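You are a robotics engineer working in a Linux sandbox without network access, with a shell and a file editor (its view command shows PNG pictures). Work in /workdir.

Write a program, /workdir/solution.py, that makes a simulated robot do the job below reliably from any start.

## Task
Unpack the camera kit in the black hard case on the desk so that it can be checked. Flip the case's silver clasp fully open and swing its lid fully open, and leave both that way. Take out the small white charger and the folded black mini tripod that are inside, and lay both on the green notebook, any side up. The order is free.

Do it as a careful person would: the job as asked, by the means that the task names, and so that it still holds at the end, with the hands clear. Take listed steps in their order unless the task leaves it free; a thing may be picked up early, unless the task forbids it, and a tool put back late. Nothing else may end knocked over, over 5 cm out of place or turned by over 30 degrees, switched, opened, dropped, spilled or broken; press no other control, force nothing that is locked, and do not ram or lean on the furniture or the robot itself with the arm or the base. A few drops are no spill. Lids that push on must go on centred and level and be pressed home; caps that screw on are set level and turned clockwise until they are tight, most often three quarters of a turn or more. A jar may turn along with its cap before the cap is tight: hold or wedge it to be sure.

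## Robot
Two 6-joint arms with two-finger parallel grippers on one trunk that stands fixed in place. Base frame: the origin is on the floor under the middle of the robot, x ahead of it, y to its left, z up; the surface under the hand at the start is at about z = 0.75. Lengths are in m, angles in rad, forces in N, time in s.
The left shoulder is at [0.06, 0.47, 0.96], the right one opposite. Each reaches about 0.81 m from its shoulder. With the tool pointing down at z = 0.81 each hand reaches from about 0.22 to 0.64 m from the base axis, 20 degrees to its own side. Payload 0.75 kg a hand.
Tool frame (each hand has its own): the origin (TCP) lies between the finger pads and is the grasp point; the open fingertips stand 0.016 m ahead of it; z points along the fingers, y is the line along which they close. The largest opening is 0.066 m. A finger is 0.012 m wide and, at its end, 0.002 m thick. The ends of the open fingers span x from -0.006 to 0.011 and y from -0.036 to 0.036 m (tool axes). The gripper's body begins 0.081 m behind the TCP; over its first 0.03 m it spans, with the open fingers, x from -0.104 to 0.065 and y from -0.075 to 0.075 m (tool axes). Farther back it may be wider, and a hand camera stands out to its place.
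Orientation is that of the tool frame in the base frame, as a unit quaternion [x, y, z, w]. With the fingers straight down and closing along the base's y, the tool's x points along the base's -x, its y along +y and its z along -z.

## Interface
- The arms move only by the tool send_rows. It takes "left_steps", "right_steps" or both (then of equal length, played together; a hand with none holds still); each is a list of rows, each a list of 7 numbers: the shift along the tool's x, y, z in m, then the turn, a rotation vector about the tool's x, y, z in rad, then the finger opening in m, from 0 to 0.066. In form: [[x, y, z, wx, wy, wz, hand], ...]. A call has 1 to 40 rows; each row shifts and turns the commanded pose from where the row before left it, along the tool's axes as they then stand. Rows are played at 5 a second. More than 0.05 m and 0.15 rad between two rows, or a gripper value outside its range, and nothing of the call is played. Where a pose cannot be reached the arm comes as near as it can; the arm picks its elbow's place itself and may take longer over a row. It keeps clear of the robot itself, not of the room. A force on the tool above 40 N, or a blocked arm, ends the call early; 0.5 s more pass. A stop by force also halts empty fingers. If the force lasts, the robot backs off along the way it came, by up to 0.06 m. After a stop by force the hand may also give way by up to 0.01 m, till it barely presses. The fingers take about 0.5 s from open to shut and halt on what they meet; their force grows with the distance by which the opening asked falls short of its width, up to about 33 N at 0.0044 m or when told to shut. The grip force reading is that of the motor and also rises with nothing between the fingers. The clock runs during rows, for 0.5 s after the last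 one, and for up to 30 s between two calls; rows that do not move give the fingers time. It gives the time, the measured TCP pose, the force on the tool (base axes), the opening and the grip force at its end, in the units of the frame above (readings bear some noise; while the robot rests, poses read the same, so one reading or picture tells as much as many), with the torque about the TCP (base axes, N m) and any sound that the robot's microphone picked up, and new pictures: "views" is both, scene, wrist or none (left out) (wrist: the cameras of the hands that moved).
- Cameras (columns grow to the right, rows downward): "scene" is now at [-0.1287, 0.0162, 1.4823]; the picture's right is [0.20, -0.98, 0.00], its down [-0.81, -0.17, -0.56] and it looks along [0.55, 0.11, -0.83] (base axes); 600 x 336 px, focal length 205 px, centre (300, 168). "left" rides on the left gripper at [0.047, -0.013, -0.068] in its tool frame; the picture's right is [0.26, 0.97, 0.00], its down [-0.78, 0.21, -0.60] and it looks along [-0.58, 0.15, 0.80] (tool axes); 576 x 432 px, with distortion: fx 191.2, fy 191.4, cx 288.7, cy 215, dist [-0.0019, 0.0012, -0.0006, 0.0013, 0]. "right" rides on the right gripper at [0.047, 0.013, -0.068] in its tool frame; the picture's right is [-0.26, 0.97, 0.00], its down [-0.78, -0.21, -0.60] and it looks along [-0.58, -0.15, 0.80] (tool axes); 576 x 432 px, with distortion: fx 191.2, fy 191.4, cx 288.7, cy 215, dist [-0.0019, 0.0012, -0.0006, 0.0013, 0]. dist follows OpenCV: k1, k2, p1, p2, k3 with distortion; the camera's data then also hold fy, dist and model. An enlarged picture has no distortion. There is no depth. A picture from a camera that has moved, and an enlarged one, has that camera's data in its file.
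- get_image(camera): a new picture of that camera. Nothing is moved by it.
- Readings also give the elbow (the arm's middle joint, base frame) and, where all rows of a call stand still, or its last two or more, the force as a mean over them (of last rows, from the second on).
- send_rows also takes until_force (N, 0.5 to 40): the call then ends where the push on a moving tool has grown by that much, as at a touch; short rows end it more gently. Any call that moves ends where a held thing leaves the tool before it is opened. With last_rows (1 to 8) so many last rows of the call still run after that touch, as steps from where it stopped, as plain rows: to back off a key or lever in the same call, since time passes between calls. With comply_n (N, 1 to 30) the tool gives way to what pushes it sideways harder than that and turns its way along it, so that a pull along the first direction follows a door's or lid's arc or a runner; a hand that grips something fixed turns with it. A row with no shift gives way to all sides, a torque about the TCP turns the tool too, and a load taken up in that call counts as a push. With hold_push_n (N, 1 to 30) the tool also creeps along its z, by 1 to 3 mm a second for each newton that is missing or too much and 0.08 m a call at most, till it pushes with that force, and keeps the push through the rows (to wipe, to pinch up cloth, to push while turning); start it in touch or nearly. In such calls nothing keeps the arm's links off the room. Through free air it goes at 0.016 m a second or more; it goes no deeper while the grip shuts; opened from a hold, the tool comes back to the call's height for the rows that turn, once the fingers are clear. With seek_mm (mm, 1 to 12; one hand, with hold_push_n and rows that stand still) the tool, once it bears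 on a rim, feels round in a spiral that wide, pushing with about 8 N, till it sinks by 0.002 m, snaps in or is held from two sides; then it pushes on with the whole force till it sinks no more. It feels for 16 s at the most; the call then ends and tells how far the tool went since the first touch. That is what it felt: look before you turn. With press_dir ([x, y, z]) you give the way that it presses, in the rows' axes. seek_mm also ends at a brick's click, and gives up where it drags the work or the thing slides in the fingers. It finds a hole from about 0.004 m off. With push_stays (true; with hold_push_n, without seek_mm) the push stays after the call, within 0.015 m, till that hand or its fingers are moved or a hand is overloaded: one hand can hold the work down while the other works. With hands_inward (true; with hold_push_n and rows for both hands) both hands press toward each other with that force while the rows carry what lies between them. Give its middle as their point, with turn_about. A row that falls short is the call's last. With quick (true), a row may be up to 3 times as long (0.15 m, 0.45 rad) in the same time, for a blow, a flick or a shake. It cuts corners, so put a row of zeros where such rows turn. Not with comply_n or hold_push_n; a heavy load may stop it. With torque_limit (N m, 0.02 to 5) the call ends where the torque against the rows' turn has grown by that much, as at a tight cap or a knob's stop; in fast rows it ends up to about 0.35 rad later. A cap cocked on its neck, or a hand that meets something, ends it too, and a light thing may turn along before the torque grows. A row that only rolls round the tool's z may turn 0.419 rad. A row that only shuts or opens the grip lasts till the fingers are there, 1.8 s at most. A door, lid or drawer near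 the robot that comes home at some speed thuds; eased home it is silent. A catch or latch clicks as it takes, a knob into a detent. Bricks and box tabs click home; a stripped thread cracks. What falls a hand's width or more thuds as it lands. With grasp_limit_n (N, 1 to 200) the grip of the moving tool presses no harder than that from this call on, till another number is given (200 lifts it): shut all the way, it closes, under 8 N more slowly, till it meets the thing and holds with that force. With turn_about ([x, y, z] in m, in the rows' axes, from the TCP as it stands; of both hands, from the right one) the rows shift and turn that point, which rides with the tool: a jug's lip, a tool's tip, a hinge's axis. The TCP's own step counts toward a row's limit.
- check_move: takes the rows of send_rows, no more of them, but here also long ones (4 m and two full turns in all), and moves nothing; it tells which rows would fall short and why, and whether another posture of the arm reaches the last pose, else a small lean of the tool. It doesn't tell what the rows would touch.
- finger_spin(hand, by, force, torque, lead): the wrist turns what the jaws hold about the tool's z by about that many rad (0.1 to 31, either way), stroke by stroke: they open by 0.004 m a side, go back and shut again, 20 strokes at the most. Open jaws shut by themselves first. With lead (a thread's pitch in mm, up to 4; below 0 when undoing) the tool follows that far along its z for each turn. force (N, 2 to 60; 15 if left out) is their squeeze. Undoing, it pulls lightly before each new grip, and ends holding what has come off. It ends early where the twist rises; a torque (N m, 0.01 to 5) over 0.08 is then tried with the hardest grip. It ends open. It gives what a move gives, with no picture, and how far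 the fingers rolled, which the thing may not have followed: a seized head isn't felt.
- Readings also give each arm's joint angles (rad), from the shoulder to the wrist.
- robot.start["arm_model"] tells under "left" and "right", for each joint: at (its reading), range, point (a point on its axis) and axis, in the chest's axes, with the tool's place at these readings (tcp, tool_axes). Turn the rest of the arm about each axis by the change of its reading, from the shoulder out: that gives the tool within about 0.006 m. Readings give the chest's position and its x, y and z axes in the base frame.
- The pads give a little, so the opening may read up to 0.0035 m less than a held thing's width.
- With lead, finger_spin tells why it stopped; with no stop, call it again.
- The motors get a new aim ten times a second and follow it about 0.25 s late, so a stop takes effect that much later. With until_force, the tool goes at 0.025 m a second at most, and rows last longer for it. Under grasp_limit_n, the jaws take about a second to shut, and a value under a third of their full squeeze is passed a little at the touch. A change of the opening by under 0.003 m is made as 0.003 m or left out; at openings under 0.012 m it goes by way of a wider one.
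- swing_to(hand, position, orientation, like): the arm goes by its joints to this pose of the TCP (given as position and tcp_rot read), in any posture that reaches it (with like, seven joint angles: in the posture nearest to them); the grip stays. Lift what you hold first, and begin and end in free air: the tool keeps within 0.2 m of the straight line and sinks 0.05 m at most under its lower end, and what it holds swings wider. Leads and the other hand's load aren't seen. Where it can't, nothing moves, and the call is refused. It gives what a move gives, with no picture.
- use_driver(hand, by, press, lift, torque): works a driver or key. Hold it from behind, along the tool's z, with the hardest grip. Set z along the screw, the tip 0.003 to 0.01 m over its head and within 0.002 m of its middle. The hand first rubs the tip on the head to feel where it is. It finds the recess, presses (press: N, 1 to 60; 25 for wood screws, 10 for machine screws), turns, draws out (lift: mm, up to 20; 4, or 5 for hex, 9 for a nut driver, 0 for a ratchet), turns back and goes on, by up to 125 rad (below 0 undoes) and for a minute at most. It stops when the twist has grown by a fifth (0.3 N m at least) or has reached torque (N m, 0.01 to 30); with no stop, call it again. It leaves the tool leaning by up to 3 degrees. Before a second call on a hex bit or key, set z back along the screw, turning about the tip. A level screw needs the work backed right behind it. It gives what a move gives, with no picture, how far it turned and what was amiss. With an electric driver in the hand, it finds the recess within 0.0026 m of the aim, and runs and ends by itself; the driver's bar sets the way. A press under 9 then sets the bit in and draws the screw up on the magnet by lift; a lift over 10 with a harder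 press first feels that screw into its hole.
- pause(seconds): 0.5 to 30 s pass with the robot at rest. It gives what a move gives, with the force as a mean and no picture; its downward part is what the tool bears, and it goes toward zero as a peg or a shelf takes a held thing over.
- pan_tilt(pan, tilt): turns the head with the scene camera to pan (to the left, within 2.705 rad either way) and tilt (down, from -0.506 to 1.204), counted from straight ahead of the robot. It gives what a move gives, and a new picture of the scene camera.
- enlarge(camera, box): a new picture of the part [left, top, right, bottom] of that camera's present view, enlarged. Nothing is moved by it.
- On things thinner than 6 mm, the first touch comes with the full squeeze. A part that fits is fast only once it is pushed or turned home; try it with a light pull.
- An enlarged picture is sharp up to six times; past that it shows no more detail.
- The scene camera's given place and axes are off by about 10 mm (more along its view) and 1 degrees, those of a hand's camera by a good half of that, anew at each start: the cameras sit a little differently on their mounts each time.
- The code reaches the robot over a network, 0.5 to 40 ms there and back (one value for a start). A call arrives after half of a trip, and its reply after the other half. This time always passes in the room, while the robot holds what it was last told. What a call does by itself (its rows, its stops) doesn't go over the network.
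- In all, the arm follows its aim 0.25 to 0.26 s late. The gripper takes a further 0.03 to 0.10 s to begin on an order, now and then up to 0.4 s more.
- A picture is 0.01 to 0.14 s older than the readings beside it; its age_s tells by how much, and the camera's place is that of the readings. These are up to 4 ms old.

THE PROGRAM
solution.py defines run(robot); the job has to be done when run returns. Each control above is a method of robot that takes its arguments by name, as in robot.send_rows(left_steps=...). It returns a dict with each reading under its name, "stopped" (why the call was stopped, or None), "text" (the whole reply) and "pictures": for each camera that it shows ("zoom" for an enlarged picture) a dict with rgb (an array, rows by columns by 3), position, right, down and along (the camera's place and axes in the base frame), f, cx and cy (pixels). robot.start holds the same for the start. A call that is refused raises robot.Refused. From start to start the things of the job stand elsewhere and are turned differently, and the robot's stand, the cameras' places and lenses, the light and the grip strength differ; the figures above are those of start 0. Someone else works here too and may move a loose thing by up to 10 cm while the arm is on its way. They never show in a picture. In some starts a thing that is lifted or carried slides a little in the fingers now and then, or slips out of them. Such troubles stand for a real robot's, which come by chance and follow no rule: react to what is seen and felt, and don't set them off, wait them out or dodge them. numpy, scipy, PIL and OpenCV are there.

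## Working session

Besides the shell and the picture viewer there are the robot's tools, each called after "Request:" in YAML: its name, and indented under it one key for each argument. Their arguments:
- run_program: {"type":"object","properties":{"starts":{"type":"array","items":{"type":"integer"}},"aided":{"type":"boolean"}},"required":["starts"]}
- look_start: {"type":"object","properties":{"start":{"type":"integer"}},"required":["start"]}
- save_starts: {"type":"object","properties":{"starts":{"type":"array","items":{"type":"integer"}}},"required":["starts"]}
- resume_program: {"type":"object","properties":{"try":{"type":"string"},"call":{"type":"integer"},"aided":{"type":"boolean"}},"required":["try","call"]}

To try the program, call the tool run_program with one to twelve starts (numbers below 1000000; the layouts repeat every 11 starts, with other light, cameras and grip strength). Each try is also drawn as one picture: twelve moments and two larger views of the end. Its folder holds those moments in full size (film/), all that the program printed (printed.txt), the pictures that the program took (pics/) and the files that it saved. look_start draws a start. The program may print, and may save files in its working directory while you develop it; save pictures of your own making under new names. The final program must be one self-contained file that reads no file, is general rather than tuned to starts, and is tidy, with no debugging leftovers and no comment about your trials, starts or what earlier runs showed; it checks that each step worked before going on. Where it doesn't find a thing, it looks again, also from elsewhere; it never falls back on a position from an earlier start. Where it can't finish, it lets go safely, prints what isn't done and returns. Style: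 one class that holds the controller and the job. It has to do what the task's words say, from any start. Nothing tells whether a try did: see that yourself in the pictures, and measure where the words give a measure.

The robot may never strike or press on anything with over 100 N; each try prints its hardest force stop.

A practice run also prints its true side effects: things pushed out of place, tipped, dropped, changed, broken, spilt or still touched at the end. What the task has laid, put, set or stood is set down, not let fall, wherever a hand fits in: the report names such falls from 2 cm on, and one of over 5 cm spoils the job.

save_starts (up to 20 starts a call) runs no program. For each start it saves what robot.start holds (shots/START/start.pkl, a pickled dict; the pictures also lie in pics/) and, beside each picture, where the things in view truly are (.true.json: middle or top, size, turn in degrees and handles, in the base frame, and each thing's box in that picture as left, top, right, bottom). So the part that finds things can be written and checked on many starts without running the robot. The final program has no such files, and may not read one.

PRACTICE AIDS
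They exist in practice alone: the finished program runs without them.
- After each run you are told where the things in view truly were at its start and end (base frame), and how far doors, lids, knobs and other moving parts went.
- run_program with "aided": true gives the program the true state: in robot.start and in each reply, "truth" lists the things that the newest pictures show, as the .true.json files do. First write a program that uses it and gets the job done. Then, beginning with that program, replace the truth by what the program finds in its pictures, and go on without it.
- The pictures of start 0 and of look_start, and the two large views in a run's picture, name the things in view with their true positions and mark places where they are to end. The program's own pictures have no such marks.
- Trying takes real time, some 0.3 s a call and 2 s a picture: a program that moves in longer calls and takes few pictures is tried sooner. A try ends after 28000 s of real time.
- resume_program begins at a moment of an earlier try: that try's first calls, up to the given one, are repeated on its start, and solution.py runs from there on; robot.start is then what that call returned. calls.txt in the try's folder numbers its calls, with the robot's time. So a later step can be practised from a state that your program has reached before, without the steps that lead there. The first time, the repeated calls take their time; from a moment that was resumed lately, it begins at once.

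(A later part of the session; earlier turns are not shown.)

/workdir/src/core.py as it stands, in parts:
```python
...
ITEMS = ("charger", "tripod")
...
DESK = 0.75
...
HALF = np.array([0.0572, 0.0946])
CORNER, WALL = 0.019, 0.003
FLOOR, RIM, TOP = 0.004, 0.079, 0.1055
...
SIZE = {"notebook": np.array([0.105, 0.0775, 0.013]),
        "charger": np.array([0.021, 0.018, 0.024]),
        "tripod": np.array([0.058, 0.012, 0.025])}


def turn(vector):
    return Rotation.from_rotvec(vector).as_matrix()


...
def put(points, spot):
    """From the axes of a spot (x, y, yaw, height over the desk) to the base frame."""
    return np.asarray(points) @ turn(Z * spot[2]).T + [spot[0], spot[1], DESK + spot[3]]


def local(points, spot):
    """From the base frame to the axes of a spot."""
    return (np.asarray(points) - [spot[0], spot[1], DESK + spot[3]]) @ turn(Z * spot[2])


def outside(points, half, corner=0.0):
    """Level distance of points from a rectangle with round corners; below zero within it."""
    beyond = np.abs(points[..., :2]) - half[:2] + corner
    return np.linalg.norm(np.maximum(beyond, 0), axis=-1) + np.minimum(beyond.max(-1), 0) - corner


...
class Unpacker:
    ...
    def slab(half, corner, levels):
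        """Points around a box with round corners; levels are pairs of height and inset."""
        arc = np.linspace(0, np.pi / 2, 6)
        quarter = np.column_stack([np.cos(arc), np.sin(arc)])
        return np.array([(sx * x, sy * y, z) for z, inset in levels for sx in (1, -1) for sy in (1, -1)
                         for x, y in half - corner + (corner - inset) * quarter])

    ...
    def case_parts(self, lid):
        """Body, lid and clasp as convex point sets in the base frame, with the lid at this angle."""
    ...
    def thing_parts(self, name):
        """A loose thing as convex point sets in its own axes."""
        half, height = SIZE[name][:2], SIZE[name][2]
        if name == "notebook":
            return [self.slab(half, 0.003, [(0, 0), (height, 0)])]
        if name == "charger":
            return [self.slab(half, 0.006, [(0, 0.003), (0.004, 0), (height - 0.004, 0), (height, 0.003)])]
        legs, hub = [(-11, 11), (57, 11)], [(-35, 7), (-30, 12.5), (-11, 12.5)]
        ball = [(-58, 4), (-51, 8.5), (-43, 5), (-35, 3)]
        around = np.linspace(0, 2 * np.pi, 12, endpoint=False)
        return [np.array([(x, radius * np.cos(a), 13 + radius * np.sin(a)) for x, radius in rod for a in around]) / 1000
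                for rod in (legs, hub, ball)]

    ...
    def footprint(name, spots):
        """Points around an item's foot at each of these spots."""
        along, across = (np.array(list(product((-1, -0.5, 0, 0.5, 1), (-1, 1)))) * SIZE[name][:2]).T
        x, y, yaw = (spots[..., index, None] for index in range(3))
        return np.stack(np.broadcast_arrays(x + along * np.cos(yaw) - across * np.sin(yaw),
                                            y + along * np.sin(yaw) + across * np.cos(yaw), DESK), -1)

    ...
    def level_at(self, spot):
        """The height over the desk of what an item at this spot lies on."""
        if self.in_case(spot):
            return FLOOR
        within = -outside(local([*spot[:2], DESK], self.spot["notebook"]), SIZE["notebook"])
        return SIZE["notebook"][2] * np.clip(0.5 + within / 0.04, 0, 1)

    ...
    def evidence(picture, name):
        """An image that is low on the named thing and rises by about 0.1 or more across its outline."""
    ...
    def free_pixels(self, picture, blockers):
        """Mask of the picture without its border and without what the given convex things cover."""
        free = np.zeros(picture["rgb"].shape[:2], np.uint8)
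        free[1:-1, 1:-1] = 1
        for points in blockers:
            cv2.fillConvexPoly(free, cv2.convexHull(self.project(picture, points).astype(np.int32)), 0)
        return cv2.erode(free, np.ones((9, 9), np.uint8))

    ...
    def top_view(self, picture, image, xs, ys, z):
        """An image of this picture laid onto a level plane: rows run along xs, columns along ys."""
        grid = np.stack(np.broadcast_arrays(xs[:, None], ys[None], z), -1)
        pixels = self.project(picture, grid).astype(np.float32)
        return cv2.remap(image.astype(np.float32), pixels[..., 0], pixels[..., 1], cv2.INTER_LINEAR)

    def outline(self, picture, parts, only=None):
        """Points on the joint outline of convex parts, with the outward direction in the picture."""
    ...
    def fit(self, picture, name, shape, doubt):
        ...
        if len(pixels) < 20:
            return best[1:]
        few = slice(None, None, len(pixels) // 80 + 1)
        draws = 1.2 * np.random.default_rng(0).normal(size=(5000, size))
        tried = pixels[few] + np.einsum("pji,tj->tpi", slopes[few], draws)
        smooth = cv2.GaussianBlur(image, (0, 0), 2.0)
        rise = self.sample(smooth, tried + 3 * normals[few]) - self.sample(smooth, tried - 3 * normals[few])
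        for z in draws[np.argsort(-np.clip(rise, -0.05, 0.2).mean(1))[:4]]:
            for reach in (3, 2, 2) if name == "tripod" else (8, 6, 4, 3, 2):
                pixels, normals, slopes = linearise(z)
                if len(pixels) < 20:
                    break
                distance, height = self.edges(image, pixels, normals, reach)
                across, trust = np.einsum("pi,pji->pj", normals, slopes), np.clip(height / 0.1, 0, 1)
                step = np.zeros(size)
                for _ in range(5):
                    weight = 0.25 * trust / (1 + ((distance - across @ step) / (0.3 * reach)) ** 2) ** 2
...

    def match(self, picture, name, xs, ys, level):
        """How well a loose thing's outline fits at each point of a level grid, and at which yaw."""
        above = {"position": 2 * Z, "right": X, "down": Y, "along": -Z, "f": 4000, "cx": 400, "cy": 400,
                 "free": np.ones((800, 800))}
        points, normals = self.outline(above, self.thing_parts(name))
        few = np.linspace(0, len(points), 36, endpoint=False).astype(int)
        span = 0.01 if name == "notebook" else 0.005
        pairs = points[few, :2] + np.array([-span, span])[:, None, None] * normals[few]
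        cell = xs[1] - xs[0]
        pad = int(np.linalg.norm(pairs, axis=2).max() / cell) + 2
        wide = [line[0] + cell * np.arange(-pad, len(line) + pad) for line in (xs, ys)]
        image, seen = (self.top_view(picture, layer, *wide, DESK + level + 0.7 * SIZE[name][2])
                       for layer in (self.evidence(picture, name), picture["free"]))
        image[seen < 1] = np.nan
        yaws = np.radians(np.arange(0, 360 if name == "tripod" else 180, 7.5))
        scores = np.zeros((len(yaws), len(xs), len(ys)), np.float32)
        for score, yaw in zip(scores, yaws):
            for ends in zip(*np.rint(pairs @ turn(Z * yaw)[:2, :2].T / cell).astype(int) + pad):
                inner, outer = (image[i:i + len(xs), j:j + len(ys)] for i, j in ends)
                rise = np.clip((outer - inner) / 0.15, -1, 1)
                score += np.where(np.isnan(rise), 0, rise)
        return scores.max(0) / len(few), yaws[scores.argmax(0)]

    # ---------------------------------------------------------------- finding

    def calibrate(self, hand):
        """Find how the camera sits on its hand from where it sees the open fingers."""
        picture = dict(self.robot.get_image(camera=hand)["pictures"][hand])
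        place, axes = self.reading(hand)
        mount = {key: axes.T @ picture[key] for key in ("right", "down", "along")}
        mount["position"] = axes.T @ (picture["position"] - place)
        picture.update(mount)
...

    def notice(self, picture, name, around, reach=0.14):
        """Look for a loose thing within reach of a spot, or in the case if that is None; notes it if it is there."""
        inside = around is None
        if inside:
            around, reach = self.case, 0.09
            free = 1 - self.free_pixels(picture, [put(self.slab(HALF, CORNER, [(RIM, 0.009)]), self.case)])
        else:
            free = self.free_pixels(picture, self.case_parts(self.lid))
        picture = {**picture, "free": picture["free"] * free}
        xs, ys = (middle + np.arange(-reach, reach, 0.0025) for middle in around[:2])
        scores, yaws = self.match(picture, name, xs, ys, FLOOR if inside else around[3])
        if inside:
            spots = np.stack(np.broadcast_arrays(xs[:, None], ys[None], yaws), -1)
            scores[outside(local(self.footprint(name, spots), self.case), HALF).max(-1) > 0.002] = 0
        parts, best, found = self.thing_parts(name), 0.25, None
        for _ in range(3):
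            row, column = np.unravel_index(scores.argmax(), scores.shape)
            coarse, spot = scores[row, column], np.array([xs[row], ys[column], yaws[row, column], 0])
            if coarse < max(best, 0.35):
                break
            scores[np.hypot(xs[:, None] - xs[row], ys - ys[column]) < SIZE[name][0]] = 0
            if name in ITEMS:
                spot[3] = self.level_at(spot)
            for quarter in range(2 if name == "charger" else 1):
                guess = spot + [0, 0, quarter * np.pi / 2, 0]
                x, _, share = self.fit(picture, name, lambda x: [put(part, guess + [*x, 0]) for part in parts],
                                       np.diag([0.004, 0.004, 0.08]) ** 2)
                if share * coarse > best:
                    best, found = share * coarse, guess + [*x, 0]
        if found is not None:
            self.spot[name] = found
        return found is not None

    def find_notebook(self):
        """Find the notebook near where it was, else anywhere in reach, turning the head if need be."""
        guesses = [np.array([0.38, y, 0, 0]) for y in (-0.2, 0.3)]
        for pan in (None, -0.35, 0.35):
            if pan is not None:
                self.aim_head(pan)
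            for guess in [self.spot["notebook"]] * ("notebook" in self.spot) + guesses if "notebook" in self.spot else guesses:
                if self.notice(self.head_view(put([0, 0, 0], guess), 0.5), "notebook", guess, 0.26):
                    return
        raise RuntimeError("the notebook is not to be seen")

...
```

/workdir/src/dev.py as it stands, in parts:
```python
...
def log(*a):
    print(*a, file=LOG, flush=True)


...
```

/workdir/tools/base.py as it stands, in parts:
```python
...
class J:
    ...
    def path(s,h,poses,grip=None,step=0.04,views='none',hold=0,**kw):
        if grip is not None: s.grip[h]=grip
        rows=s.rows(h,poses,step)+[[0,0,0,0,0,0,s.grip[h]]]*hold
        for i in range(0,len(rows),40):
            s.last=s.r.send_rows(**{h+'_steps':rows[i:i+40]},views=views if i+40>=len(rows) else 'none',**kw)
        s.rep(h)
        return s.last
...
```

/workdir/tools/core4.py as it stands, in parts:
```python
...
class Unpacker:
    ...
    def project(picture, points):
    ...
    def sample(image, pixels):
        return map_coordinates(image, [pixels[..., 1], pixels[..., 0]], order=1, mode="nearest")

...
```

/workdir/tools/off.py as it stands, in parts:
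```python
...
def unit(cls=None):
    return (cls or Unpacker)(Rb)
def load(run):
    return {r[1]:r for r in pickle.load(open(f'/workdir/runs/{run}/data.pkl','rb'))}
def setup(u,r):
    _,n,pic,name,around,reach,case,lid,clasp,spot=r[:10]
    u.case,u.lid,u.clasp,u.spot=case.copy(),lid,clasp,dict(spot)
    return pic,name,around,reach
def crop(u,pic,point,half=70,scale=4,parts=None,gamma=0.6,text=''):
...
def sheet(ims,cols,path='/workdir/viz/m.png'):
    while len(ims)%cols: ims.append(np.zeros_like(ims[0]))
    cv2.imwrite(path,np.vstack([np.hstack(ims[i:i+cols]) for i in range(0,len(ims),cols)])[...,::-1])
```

View /workdir/runs/017_start10/film.png

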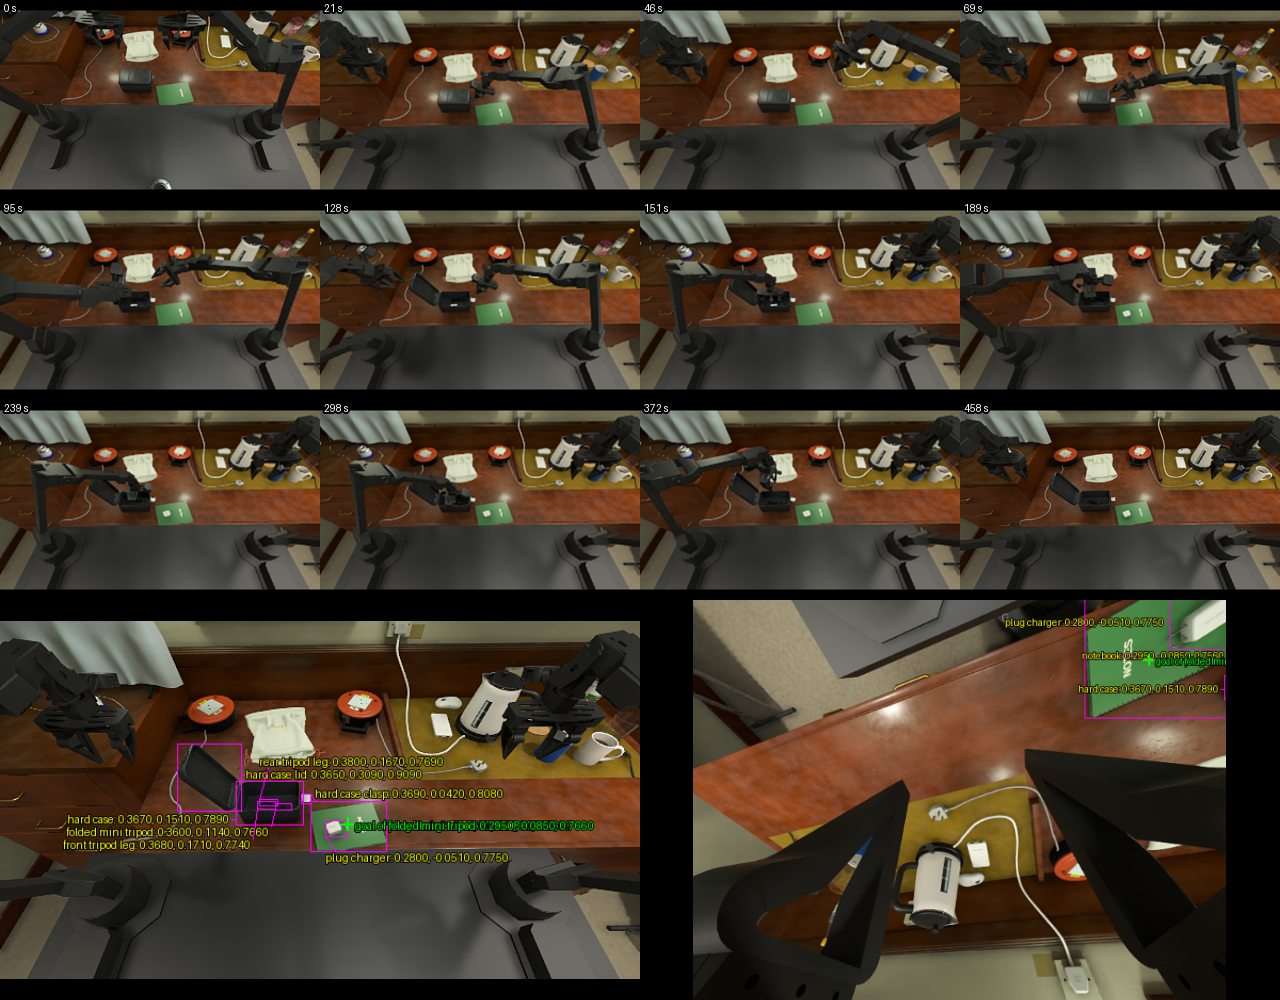

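```bash
cd /workdir; python - <<'EOF'
s=open('src/core.py').read()
a=s.index("    def match(self"); b=s.index("    # ---------------------------------------------------------------- finding")
s=s[:a]+'''    def match(self, picture, name, xs, ys, yaws, level):
        """How much of a loose thing's outline shows as edges, for each yaw and each point of a level grid."""
        above = {"position": 2 * Z, "right": X, "down": Y, "along": -Z, "f": 4000, "cx": 400, "cy": 400,
                 "free": np.ones((800, 800))}
        points, normals = self.outline(above, self.thing_parts(name))
        marks = np.stack([points[:, :2], normals])
        if name == "tripod":
            ring = [[(RING + 0.0018 * side, y), (-side, 0)] for side in (-1, 1) for y in np.linspace(-0.008, 0.008, 27)]
            marks = np.hstack([marks, np.swapaxes(ring, 0, 1)])
        cell = CELL[name]
        pad = int(np.linalg.norm(marks[0], axis=1).max() / cell) + 2
        wide = [line[0] + cell * np.arange(-pad, len(line) + pad) for line in (xs, ys)]
        image, seen = (self.top_view(picture, layer, *wide, DESK + level + 0.55 * SIZE[name][2])
                       for layer in (self.evidence(picture, name), picture["free"]))
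        slope = np.dstack(np.gradient(cv2.GaussianBlur(image, (0, 0), 0.5)))
        slope *= ((seen >= 1) / np.maximum(np.linalg.norm(slope, axis=2), 0.04))[..., None]
        scores = []
        for yaw in yaws:
            points, normals = marks @ turn(Z * yaw)[:2, :2].T
            pattern = np.zeros((2 * pad + 1, 2 * pad + 1, 2), np.float32)
            np.add.at(pattern, tuple(np.rint(points.T / cell).astype(int) + pad), normals / len(points))
            scores.append(cv2.matchTemplate(slope, pattern, cv2.TM_CCORR))
        return np.array(scores)

'''+s[b:]
a=s.index("    def notice(self"); b=s.index("    def find_notebook")
s=s[:a]+'''    def notice(self, picture, name, around, reach=0.14):
        """Look for a loose thing within reach of a spot, or in the case if that is None; notes it if it is there."""
        inside = around is None
        if inside:
            around, reach = self.case, 0.09
            free = 1 - self.free_pixels(picture, [put(self.slab(HALF, CORNER, [(RIM, 0.009)]), self.case)])
        else:
            free = self.free_pixels(picture, self.case_parts(self.lid))
        picture = {**picture, "free": picture["free"] * free}
        xs, ys = (middle + np.arange(-reach, reach, CELL[name]) for middle in around[:2])
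        yaws = np.radians(np.arange(0, 360 if name == "tripod" else 180, 3))
        scores = self.match(picture, name, xs, ys, yaws, FLOOR if inside else around[3])
        if name in self.spot:
            # Where a part of the outline fits in several ways, the one nearest to the last sight counts.
            x, y, yaw, _ = self.spot[name]
            scores -= 0.04 * np.abs(np.sin(yaws - yaw))[:, None, None] + 0.2 * np.hypot(xs[:, None] - x, ys - y)
        spots = np.stack(np.broadcast_arrays(xs[:, None], ys[None], yaws[scores.argmax(0)], 0), -1)
        scores = scores.max(0)
        if inside:
            scores[outside(local(self.footprint(name, spots), self.case), HALF).max(-1) > 0.002] = 0
        best, found = 0, None
        for _ in range(3):
            spot, score = spots.reshape(-1, 4)[scores.argmax()], scores.max()
            if score < max(best, 0.3):
                break
            scores[np.linalg.norm(spots[..., :2] - spot[:2], axis=-1) < SIZE[name][0]] = 0
            spot[3] = self.level_at(spot) if name in ITEMS else 0
            for share, refined in self.refine(picture, name, spot):
                if share * score > best:
                    best, found = share * score, refined
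        self.best = best
        if best < 0.2:
            return False
        self.spot[name] = found
        return True

    def refine(self, picture, name, spot):
        if name == "tripod":
            yield 0.45, spot
            return
        parts = self.thing_parts(name)
        for quarter in range(2 if name == "charger" else 1):
            guess = spot + [0, 0, quarter * np.pi / 2, 0]
            x, _, share = self.fit(picture, name, lambda x: [put(part, guess + [*x, 0]) for part in parts],
                                   np.diag([0.004, 0.004, 0.08]) ** 2)
            yield share, guess + [*x, 0]

'''+s[b:]
s=s.replace('''        legs, hub = [(-11, 11), (57, 11)], [(-35, 7), (-30, 12.5), (-11, 12.5)]
        ball = [(-58, 4), (-51, 8.5), (-43, 5), (-35, 3)]
''','''        legs, hub = [(-11, 13), (56, 13)], [(-36, 7), (-30, 14), (-10, 14)]
        ball = [(-59, 4), (-55, 8.5), (-49, 10), (-43, 7), (-35, 4)]
''')
s=s.replace('''        "tripod": np.array([0.058, 0.012, 0.025])}
''','''        "tripod": np.array([0.058, 0.012, 0.025])}
RING = -0.0135  # The bright ring between the tripod's head and its legs.
CELL = {"notebook": 0.004, "charger": 0.004, "tripod": 0.00125}  # The grid on which each is searched.
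''')
s=s.replace('''(3, 2, 2) if name == "tripod" else (8, 6, 4, 3, 2)''','(8, 6, 4, 3, 2)')
open('src/core.py','w').write(s)
EOF
cat > /tmp/t6.py <<'EOF'
import sys,time,re; sys.path.insert(0,'/workdir/tools')
from off import *
from multiprocessing import Pool
cv2.setNumThreads(1)
runs=sys.argv[2].split(',') if len(sys.argv)>2 else ['016_start0']+[f'017_start{i}' for i in range(1,11)]
class V(Unpacker):
    def match(self,*a):
        r=super().match(*a); self.m=r.max(); return r
    def fit(self,*a):
        r=super().fit(*a); self.sh.append(round(float(r[2]),2)); return r
def one(run):
    d=load(run); out=[]
    old={int(l.split()[0][1:]):l for l in open(f'/workdir/runs/{run}/log.txt') if 'notice' in l and l.strip().startswith('v')}
    for n,r in d.items():
        if r[3]!=sys.argv[1]: continue
        u=unit(V); u.sh=[]; pic,name,around,reach=setup(u,r); t=time.time()
        ok=u.notice(pic,name,around,reach)
        m=re.search(r'\[(.*)\]',old[n]); o=np.array(m.group(1).split(),float) if m else None
        s=u.spot[name]*[1000,1000,57.3,1000] if ok else None
        diff=(o is None)!=(s is None) or o is not None and (np.linalg.norm(o[:2]-s[:2])>2.5 or abs((o[2]-s[2]+90)%180-90)>4)
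        out.append((run,n,old[n].split()[2],around is None,ok,u.m,u.best,diff,s,u.sh,old[n].strip(),time.time()-t))
    return out
np.set_printoptions(suppress=True,linewidth=200,precision=1)
with Pool() as pool: R=sum(pool.map(one,runs),[])
for who in sorted({(r[2],r[3]) for r in R}):
    g=[r for r in R if (r[2],r[3])==who]
    p=[r for r in g if r[4]]
    print(who,len(g),'found',len(p),'m',np.percentile([r[5] for r in p] or [0],[0,10,50]).round(2).tolist(),'best',np.percentile([r[6] for r in p] or [0],[0,10,50]).round(2).tolist(),'t %.2f'%np.mean([r[-1] for r in g]))
for r in R:
    if r[7]: print(r[0],r[1],r[8],'m%.2f'%r[5],r[9],'|',r[10][12:])
EOF
python /tmp/t6.py notebook; python /tmp/t6.py charger
```

```text
('check_notebook', False) 63 found 43 m [0.38, 0.4, 0.51] best [0.23, 0.25, 0.35] t 0.15
('find_notebook', False) 111 found 111 m [0.73, 0.76, 0.9] best [0.24, 0.37, 0.57] t 0.21
016_start0 73 None m0.46 [0.35] | check_notebook notebook  [ 350.2 -279.7   92.1    0. ] m0.42 0.60
016_start0 77 [ 323.7 -314.9    1.8    0. ] m0.51 [0.52] | check_notebook notebook  [ 323.5 -307.7    1.9    0. ] m0.54 0.49
017_start1 118 [ 305.5 -214.    68.8    0. ] m0.41 [0.62] | check_notebook notebook  [ 341.2 -198.2  158.8    0. ] m0.52 0.58
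017_start1 120 None m0.38 [0.59] | check_notebook notebook  [ 302.1 -215.4   68.8    0. ] m0.54 0.55
017_start2 94 [ 384.1 -315.2   85.1    0. ] m0.40 [0.69] | check_notebook notebook  False m0.41 0.58
017_start3 33 [ 358.8 -176.   145.8    0. ] m0.40 [0.92] | check_notebook notebook  [ 351.5 -137.8   55.8    0. ] m0.42 0.63
017_start5 78 [ 357.9 -188.6   68.4    0. ] m0.74 [0.45] | find_notebook notebook  [ 354.7 -195.    68.2    0. ] m1.00 0.46
017_start5 92 [ 356.2 -188.    67.9    0. ] m0.77 [0.31] | find_notebook notebook  [ 354.1 -194.9   67.7    0. ] m0.99 0.38
017_start7 46 [ 293.5 -339.6  127.4    0. ] m0.44 [0.52] | check_notebook notebook  False m0.40 0.53
017_start7 149 None m0.39 [0.37] | check_notebook notebook  [ 300.5 -339.3  126.1    0. ] m0.44 0.77
017_start8 5 [ 340.7 -288.8   41.     0. ] m0.97 [0.66] | find_notebook notebook  [ 348.7 -298.2   40.7    0. ] m1.00 0.63
017_start8 12 [ 348.7 -298.4   40.8    0. ] m0.96 [0.62] | find_notebook notebook  [ 340.6 -288.9   40.8    0. ] m1.00 0.65
017_start8 65 [ 347.9 -297.6   41.1    0. ] m0.98 [0.63] | find_notebook notebook  [ 339.9 -288.4   41.1    0. ] m1.00 0.65
('check_notebook', False) 25 found 23 m [0.53, 0.62, 0.99] best [0.31, 0.38, 0.74] t 0.16
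('hunt', True) 12 found 12 m [0.98, 0.98, 0.98] best [0.92, 0.98, 0.98] t 0.14
('inspect', False) 76 found 75 m [0.91, 0.97, 0.98] best [0.42, 0.56, 0.69] t 0.21
('pick', False) 20 found 20 m [0.98, 0.98, 0.99] best [0.72, 0.78, 0.97] t 0.17
('pick', True) 24 found 24 m [0.98, 0.98, 0.98] best [0.81, 0.89, 0.98] t 0.14
016_start0 39 [282.6 -44.3  77.9   0. ] m0.98 [0.89, 0.5] | pick charger  [282.1 -45.2  68.2   0. ] m1.00 0.59 0.55 0.13 0.15
016_start0 42 [283.5 -41.9  78.5   0. ] m0.99 [0.79, 0.54, 0.11, 0.13] | pick charger  [283.2 -42.7  68.5   0. ] m1.00 0.46 0.40 0.09 0.06 0.18 0.16
016_start0 49 [ 369.7 -296.1   96.6   13. ] m0.98 [0.69, 0.49, 0.09, 0.06] | inspect charger  [ 369.1 -296.1   91.7   13. ] m1.00 0.45 0.67
016_start0 66 [ 369.8 -296.1   96.7   13. ] m0.98 [0.71, 0.61, 0.07, 0.11] | inspect charger  [ 369.5 -296.1   92.    13. ] m1.00 0.67 0.50
016_start0 82 [ 369.8 -296.    96.7   13. ] m0.98 [0.74, 0.55] | inspect charger  [ 369.  -295.7   92.    13. ] m1.00 0.45 0.70
017_start1 38 [328.9 170.8  85.    4. ] m0.98 [0.98, 0.49] | hunt charger inside [328.5 170.6  89.    4. ] m1.00 1.00 0.48
017_start1 105 [ 334.6 -173.5  143.9   13. ] m0.54 [0.72, 0.39, 0.02, 0.04] | check_notebook charger  [ 331.9 -167.4   67.5   13. ] m0.58 0.48 0.36 0.11 0.11 0.08 0.03
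017_start1 107 [ 334.5 -171.9  155.4   13. ] m0.53 [0.67, 0.77] | check_notebook charger  [ 334.5 -174.5  141.8   13. ] m0.56 0.65 0.09 0.04 0.02 0.26 0.23
017_start2 98 [ 382.7 -261.5   89.9   13. ] m0.98 [0.74, 0.69] | inspect charger  [ 383.5 -263.2   75.2   13. ] m1.00 0.43 0.40 0.22 0.23 0.28 0.22
017_start3 40 [262.5 -19.6  89.9   0. ] m0.99 [1.0, 0.49] | pick charger  [262.1 -19.4  84.    0. ] m1.00 0.84 0.47
017_start3 66 [ 319.7 -140.3   63.    13. ] m0.98 [0.87, 0.44] | inspect charger  [ 319.6 -141.    74.1   13. ] m1.00 0.46 0.34 0.23 0.08 0.07 0.04
017_start3 76 [ 319.8 -140.4   62.9   13. ] m0.99 [0.89, 0.48] | inspect charger  [ 319.8 -141.1   74.2   13. ] m1.00 0.38 0.36 0.28 0.09 0.12 0.09
017_start3 92 [ 319.7 -140.5   63.    13. ] m0.99 [0.87, 0.43] | inspect charger  [ 319.5 -142.8   45.6   13. ] m1.00 0.36 0.35 0.25 0.08 0.24 0.11
017_start3 124 [ 319.6 -140.3   63.    13. ] m0.98 [0.86, 0.43] | inspect charger  [ 319.3 -140.8   54.1   13. ] m1.00 0.52 0.33 0.34 0.26 0.34 0.40
017_start4 30 [376.  163.6  84.8   4. ] m0.98 [0.88, 0.49] | pick charger inside [375.7 162.9  77.5   4. ] m1.00 0.57 0.32
017_start4 37 [304.6 -37.7  96.5   0. ] m0.99 [0.64, 0.49, 0.28, 0.13] | inspect charger  [303.  -36.9  90.1   0. ] m1.00 0.47 0.53 0.20 0.18 0.17 0.16
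017_start4 50 [ 347.3 -243.1   44.5   13. ] m0.99 [0.54, 0.28, 0.15, 0.16, 0.09, 0.06] | inspect charger  [ 346.4 -243.4   38.    13. ] m1.00 0.61 0.36
017_start4 63 [ 347.3 -243.1   44.8   13. ] m0.99 [0.57, 0.27, 0.17, 0.09, 0.05, 0.1] | inspect charger  [ 346.9 -243.8   38.4   13. ] m1.00 0.58 0.35 0.08 0.17
017_start4 120 [ 349.4 -231.6   44.8   13. ] m0.98 [0.87, 0.4] | check_notebook charger  [ 348.4 -231.4   37.7   13. ] m1.00 0.65 0.32
017_start4 122 [ 348.8 -231.4   45.    13. ] m0.99 [0.88, 0.4] | check_notebook charger  [ 347.9 -231.3   37.6   13. ] m1.00 0.61 0.41
017_start4 126 [ 347.3 -243.1   44.6   13. ] m0.99 [0.57, 0.29, 0.15, 0.08, 0.08, 0.09] | inspect charger  [ 346.5 -243.3   38.1   13. ] m1.00 0.61 0.33 0.46 0.48
017_start5 27 [387.8 150.5  82.9   4. ] m0.98 [1.0, 0.48] | pick charger inside [387.4 150.1  77.6   4. ] m1.00 0.91 0.37
017_start5 37 [326.3 -12.5  84.9   0. ] m0.99 [0.97, 0.46] | inspect charger  [323.1 -12.5 165.4   0. ] m1.00 0.42 0.40 0.46 0.27 0.36 0.23
017_start5 51 [ 353.1 -141.5   72.8   13. ] m0.94 [0.63, 0.53, 0.14, 0.1, 0.19, 0.24] | inspect charger  [ 356.8 -142.4   90.8   13. ] m1.00 0.35 0.33 0.22 0.12 0.15 0.10
017_start5 64 [ 355.6 -143.6  162.9   13. ] m0.95 [0.19, 0.44, 0.11, 0.09, 0.5, 0.45] | inspect charger  [ 356.4 -142.4   90.5   13. ] m0.99 0.36 0.33 0.18 0.16 0.13 0.14
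017_start5 79 [ 353.7 -140.2   69.8   13. ] m0.91 [0.59, 0.47, 0.12, 0.08, 0.33, 0.45] | inspect charger  [ 357.7 -142.4  179.3   13. ] m0.99 0.32 0.34 0.20 0.13 0.14 0.11
017_start5 93 [ 353.5 -141.4   70.2   13. ] m0.92 [0.59, 0.5, 0.08, 0.08, 0.47, 0.45] | inspect charger  [ 352.9 -141.6   74.5   13. ] m1.00 0.61 0.46 0.20 0.18
017_start6 86 [ 294.3 -122.   105.5   13. ] m0.98 [0.7, 0.63] | check_notebook charger  [ 293.3 -122.6   99.9   13. ] m1.00 0.75 0.60
017_start7 39 [252.3 -54.3  95.3   0. ] m0.99 [0.91, 0.44] | pick charger  [252.4 -54.2  90.8   0. ] m1.00 0.87 0.49
017_start7 42 [254.4 -53.4  95.5   0. ] m0.98 [0.74, 0.61, 0.1, 0.02, 0.14, 0.14] | pick charger  [254.4 -53.2  91.1   0. ] m1.00 0.84 0.53 0.14 0.08
017_start7 50 [ 269.7 -306.8   45.1   13. ] m0.99 [0.68, 0.34, 0.18, 0.1] | inspect charger  [ 269.4 -306.    39.8   13. ] m1.00 0.60 0.32
017_start7 154 [ 270.  -306.5   44.6   13. ] m0.99 [0.66, 0.35, 0.07, 0.1] | inspect charger  [ 269.4 -306.    39.8   13. ] m1.00 0.67 0.33
017_start7 162 [ 264.  -306.1   45.2   13. ] m0.99 [0.99, 0.41] | check_notebook charger  [ 263.1 -306.4   39.4   13. ] m1.00 0.78 0.49
017_start7 164 [ 263.1 -305.5   44.9   13. ] m0.99 [1.0, 0.45] | check_notebook charger  [ 262.3 -305.6   39.1   13. ] m1.00 0.78 0.45
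017_start7 168 [ 270.3 -306.3   44.5   13. ] m0.99 [0.65, 0.42, 0.13, 0.13] | inspect charger  [ 269.3 -306.    39.9   13. ] m1.00 0.64 0.35
017_start8 49 [ 365.4 -248.2   45.1   13. ] m0.98 [0.82, 0.31] | inspect charger  [ 365.  -248.1   40.2   13. ] m1.00 0.74 0.38
017_start8 74 [ 363.9 -251.1   45.7   13. ] m0.99 [0.79, 0.53] | check_notebook charger  [ 363.2 -250.8   39.4   13. ] m1.00 0.65 0.36 0.42 0.32
017_start8 80 [ 365.3 -248.3   45.    13. ] m0.99 [0.81, 0.41] | inspect charger  [ 365.  -248.    40.2   13. ] m1.00 0.72 0.35
017_start9 92 [ 351.5 -195.   136.1   13. ] m0.98 [0.68, 0.34, 0.16, 0.1] | inspect charger  [ 350.9 -195.2  129.1   13. ] m1.00 0.49 0.37 0.25 0.17
017_start9 102 [ 351.5 -194.9  135.7   13. ] m0.98 [0.65, 0.35, 0.15, 0.1] | inspect charger  [ 350.8 -195.1  128.9   13. ] m1.00 0.47 0.39 0.12 0.18 0.25 0.15
017_start9 112 [ 351.4 -194.8  136.    13. ] m0.97 [0.64, 0.36, 0.17, 0.13] | inspect charger  [ 350.8 -195.1  129.1   13. ] m1.00 0.50 0.42
017_start9 124 [ 351.5 -194.8  135.7   13. ] m0.97 [0.66, 0.37, 0.16, 0.1] | inspect charger  [ 351.  -195.   129.1   13. ] m1.00 0.47 0.37 0.22 0.26 0.23 0.15
017_start9 131 [ 351.4 -194.9  135.9   13. ] m0.97 [0.64, 0.37, 0.18, 0.08] | inspect charger  [ 350.7 -195.1  129.    13. ] m1.00 0.46 0.39 0.20 0.15 0.22 0.43
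017_start9 139 [ 343.2 -184.6  135.2   13. ] m0.60 [0.14, 0.15, 0.73, 0.57, 0.41, 0.33] | check_notebook charger  False m0.58 0.21 0.13 0.46 0.33 0.49 0.31
017_start9 141 [ 344.6 -186.   143.8   13. ] m0.70 [0.45, 0.33, 0.12, 0.08, 0.47, 0.5] | check_notebook charger  [ 343.2 -186.2  135.9   13. ] m0.72 0.73 0.62 0.16 0.15
```

```bash
cd /workdir; cat > /tmp/t7.py <<'EOF'
import sys; sys.path.insert(0,'/workdir/tools')
from off import *
ims=[]
for run,n in (('017_start8',5),('017_start8',12),('017_start5',92),('016_start0',73),('016_start0',77),('017_start1',118),('017_start1',120),('017_start3',33)):
    u=unit(); d=load(run); pic,name,around,reach=setup(u,d[n])
    ok=u.notice(pic,name,around,reach); s=u.spot[name]
    im=crop(u,pic,put([0,0,0.012],s),half=112 if pic['position'][2]>1.3 else 224,scale=2 if pic['position'][2]>1.3 else 1,gamma=0.8,parts=[put(p,s) for p in u.thing_parts(name)],text=f'{run} {n} {ok}')
    ims.append(im)
sheet(ims,4)
EOF
python /tmp/t7.py; python - <<'EOF'
import json
for s in (0,8):
    try:
        t=json.load(open(f'/workdir/shots/{s}/pics/000_scene.true.json'))
    except Exception as e: print(e); continue
    t=t if isinstance(t,list) else t.get('things',t)
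    print([x for x in t if 'note' in x['name']])
EOF
```

```text
[{'name': 'notebook', 'centre': [0.327, -0.307, 0.756], 'size': [0.155, 0.21, 0.013], 'yaw': -88.0, 'tilt': 0, 'foot_top_z': [0.75, 0.763], 'box': [382, 167, 429, 220]}]
[{'name': 'notebook', 'centre': [0.344, -0.303, 0.756], 'size': [0.155, 0.21, 0.013], 'yaw': 131.0, 'tilt': 0, 'foot_top_z': [0.75, 0.763], 'box': [336, 138, 396, 187]}]
```

View /workdir/viz/m.png

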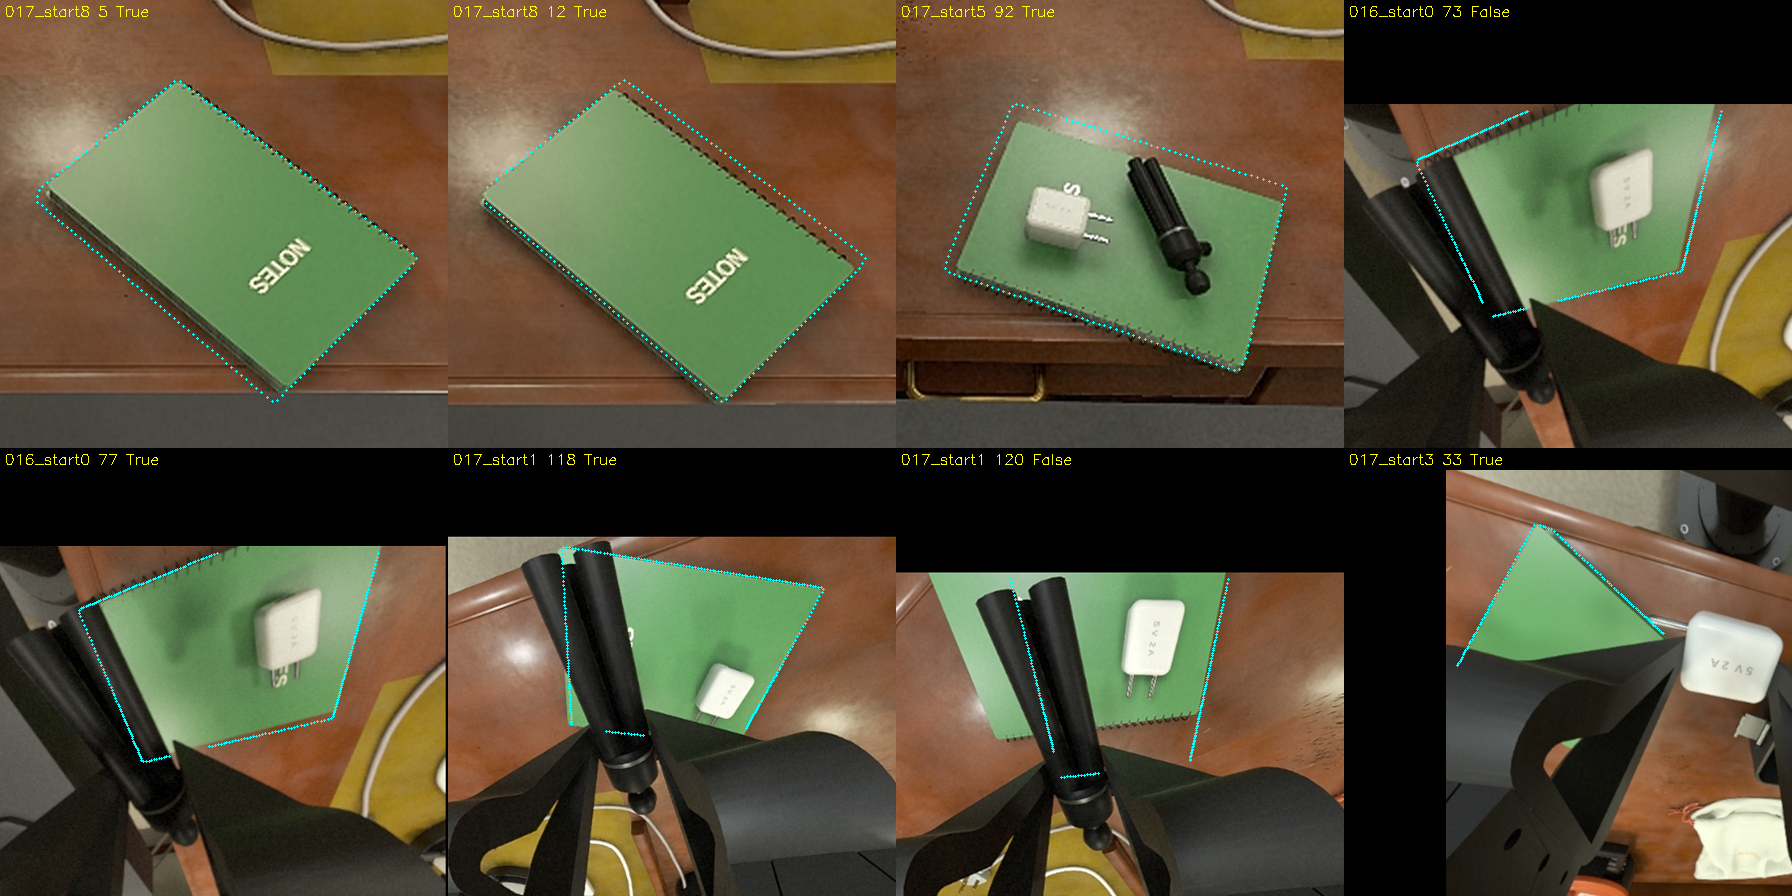

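```bash
cd /workdir; cat > /tmp/t8.py <<'EOF'
import sys; sys.path.insert(0,'/workdir/tools')
from off import *
np.set_printoptions(suppress=True,linewidth=200,precision=1)
for run in ['016_start0']+[f'017_start{i}' for i in range(1,11)]:
    u=unit(); d=load(run); r=d[min(d)]; pic,name,around,reach=setup(u,r)
    u.notice(pic,name,around,reach); s=u.spot[name]
    out=[]
    for lo in (0.0,0.009):
        x,dd,sh=u.fit(pic,name,lambda x:[put(u.slab(np.array([0.104,0.073])+x[3:],0.003,[(lo,0),(0.012,0)]),s+[*x[:3],0])],np.diag([0.004,0.004,0.03,0.003,0.003])**2)
        out.append((np.r_[104+x[3]*1000,73+x[4]*1000],round(sh,2)))
    print(run,out)
EOF
python /tmp/t8.py
cat > /tmp/t9.py <<'EOF'
import sys,time; sys.path.insert(0,'/workdir/tools')
from off import *
from multiprocessing import Pool
cv2.setNumThreads(1)
class V(Unpacker):
    def match(self,*a):
        r=super().match(*a); self.m=r.max(); return r
def one(run):
    d=load(run); out=[]
    first=min([n for n,r in d.items() if r[3]=='tripod' and r[4] is not None] or [999])
    for n,r in d.items():
        if n>first-12 and r[3]!='tripod' or r[4] is None: continue
        if r[3]=='notebook' and n>6: continue
        u=unit(V); pic,name,around,reach=setup(u,r); u.spot.pop('tripod',None)
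        if 'notebook' not in u.spot: u.spot['notebook']=np.array([2,2,0,0.])
        ok=u.notice(pic,'tripod',around,0.14)
        if not ok: out.append((r[3]=='tripod',u.m,None,0,0)); continue
        s=u.spot['tripod']
        rgb=pic['rgb'].astype(np.float32)
        def col(ys): 
            px=u.project(pic,put([[x,y,0.013] for x in np.linspace(-0.03,0.05,17) for y in ys],s))
            return np.array([u.sample(rgb[...,k],px) for k in range(3)])
        i=col([-0.007,0,0.007]); o=col([-0.022,0.022])
        out.append((r[3]=='tripod',u.m,crop(u,pic,put([0,0,0.012],s),half=100,scale=1,parts=[put(p,s) for p in u.thing_parts('tripod')],text=f'{run[-2:]} {n} {u.m:.2f}'),np.median(i.mean(0))/np.percentile(rgb.mean(2),70),np.median(i.max(0))/np.median(o.max(0))))
    return out
with Pool() as pool: R=sum(pool.map(one,['016_start0']+[f'017_start{i}' for i in range(1,11)]),[])
for t in (True,False):
    g=[r for r in R if r[0]==t]
    print(t,len(g),np.percentile([r[1] for r in g],[0,5,50,95,100]).round(2),np.percentile([r[3] for r in g if r[2] is not None],[0,5,50,95,100]).round(2),np.percentile([r[4] for r in g if r[2] is not None],[0,5,50,95,100]).round(2))
F=sorted([r for r in R if not r[0] and r[2] is not None],key=lambda r:-r[1])[:24]
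print([(round(float(r[1]),2),round(float(r[3]),2),round(float(r[4]),2)) for r in F])
sheet([r[2] for r in F],8)
EOF
python /tmp/t9.py
```

```text
016_start0 [(array([105. ,  74.1]), np.float32(1.0)), (array([107.1,  75.6]), np.float32(0.98))]
017_start1 [(array([104.7,  73. ]), np.float32(0.99)), (array([104.8,  75.5]), np.float32(0.98))]
017_start2 [(array([103. ,  72.1]), np.float32(0.97)), (array([103.8,  74.9]), np.float32(0.95))]
017_start3 [(array([103.4,  74.3]), np.float32(0.99)), (array([105.7,  74.6]), np.float32(0.98))]
017_start4 [(array([109. ,  77.2]), np.float32(0.99)), (array([111.4,  78. ]), np.float32(0.96))]
017_start5 [(array([101.6,  69.3]), np.float32(0.93)), (array([101.5,  71.9]), np.float32(0.93))]
017_start6 [(array([105.5,  74.5]), np.float32(0.96)), (array([106.4,  76.4]), np.float32(0.94))]
017_start7 [(array([105.3,  75.8]), np.float32(0.92)), (array([107.9,  76.2]), np.float32(0.9))]
017_start8 [(array([104.7,  71.7]), np.float32(0.96)), (array([105.1,  74.4]), np.float32(0.95))]
017_start9 [(array([106.8,  73.6]), np.float32(0.87)), (array([106.8,  75.8]), np.float32(0.82))]
017_start10 [(array([105.7,  73.8]), np.float32(0.88)), (array([106.1,  75.7]), np.float32(0.88))]
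True 63 [0.1  0.12 0.7  0.85 0.9 ] [0.13 0.16 0.35 0.42 0.52] [0.12 0.15 0.33 0.45 0.47]
False 68 [0.25 0.27 0.35 0.52 0.64] [0.16 0.19 0.27 0.39 0.39] [0.22 0.25 0.46 0.71 0.72]
[(0.64, 0.27, 0.63), (0.63, 0.27, 0.72), (0.62, 0.27, 0.7), (0.52, 0.38, 0.33), (0.52, 0.36, 0.44), (0.49, 0.16, 0.22), (0.48, 0.39, 0.46)]
```

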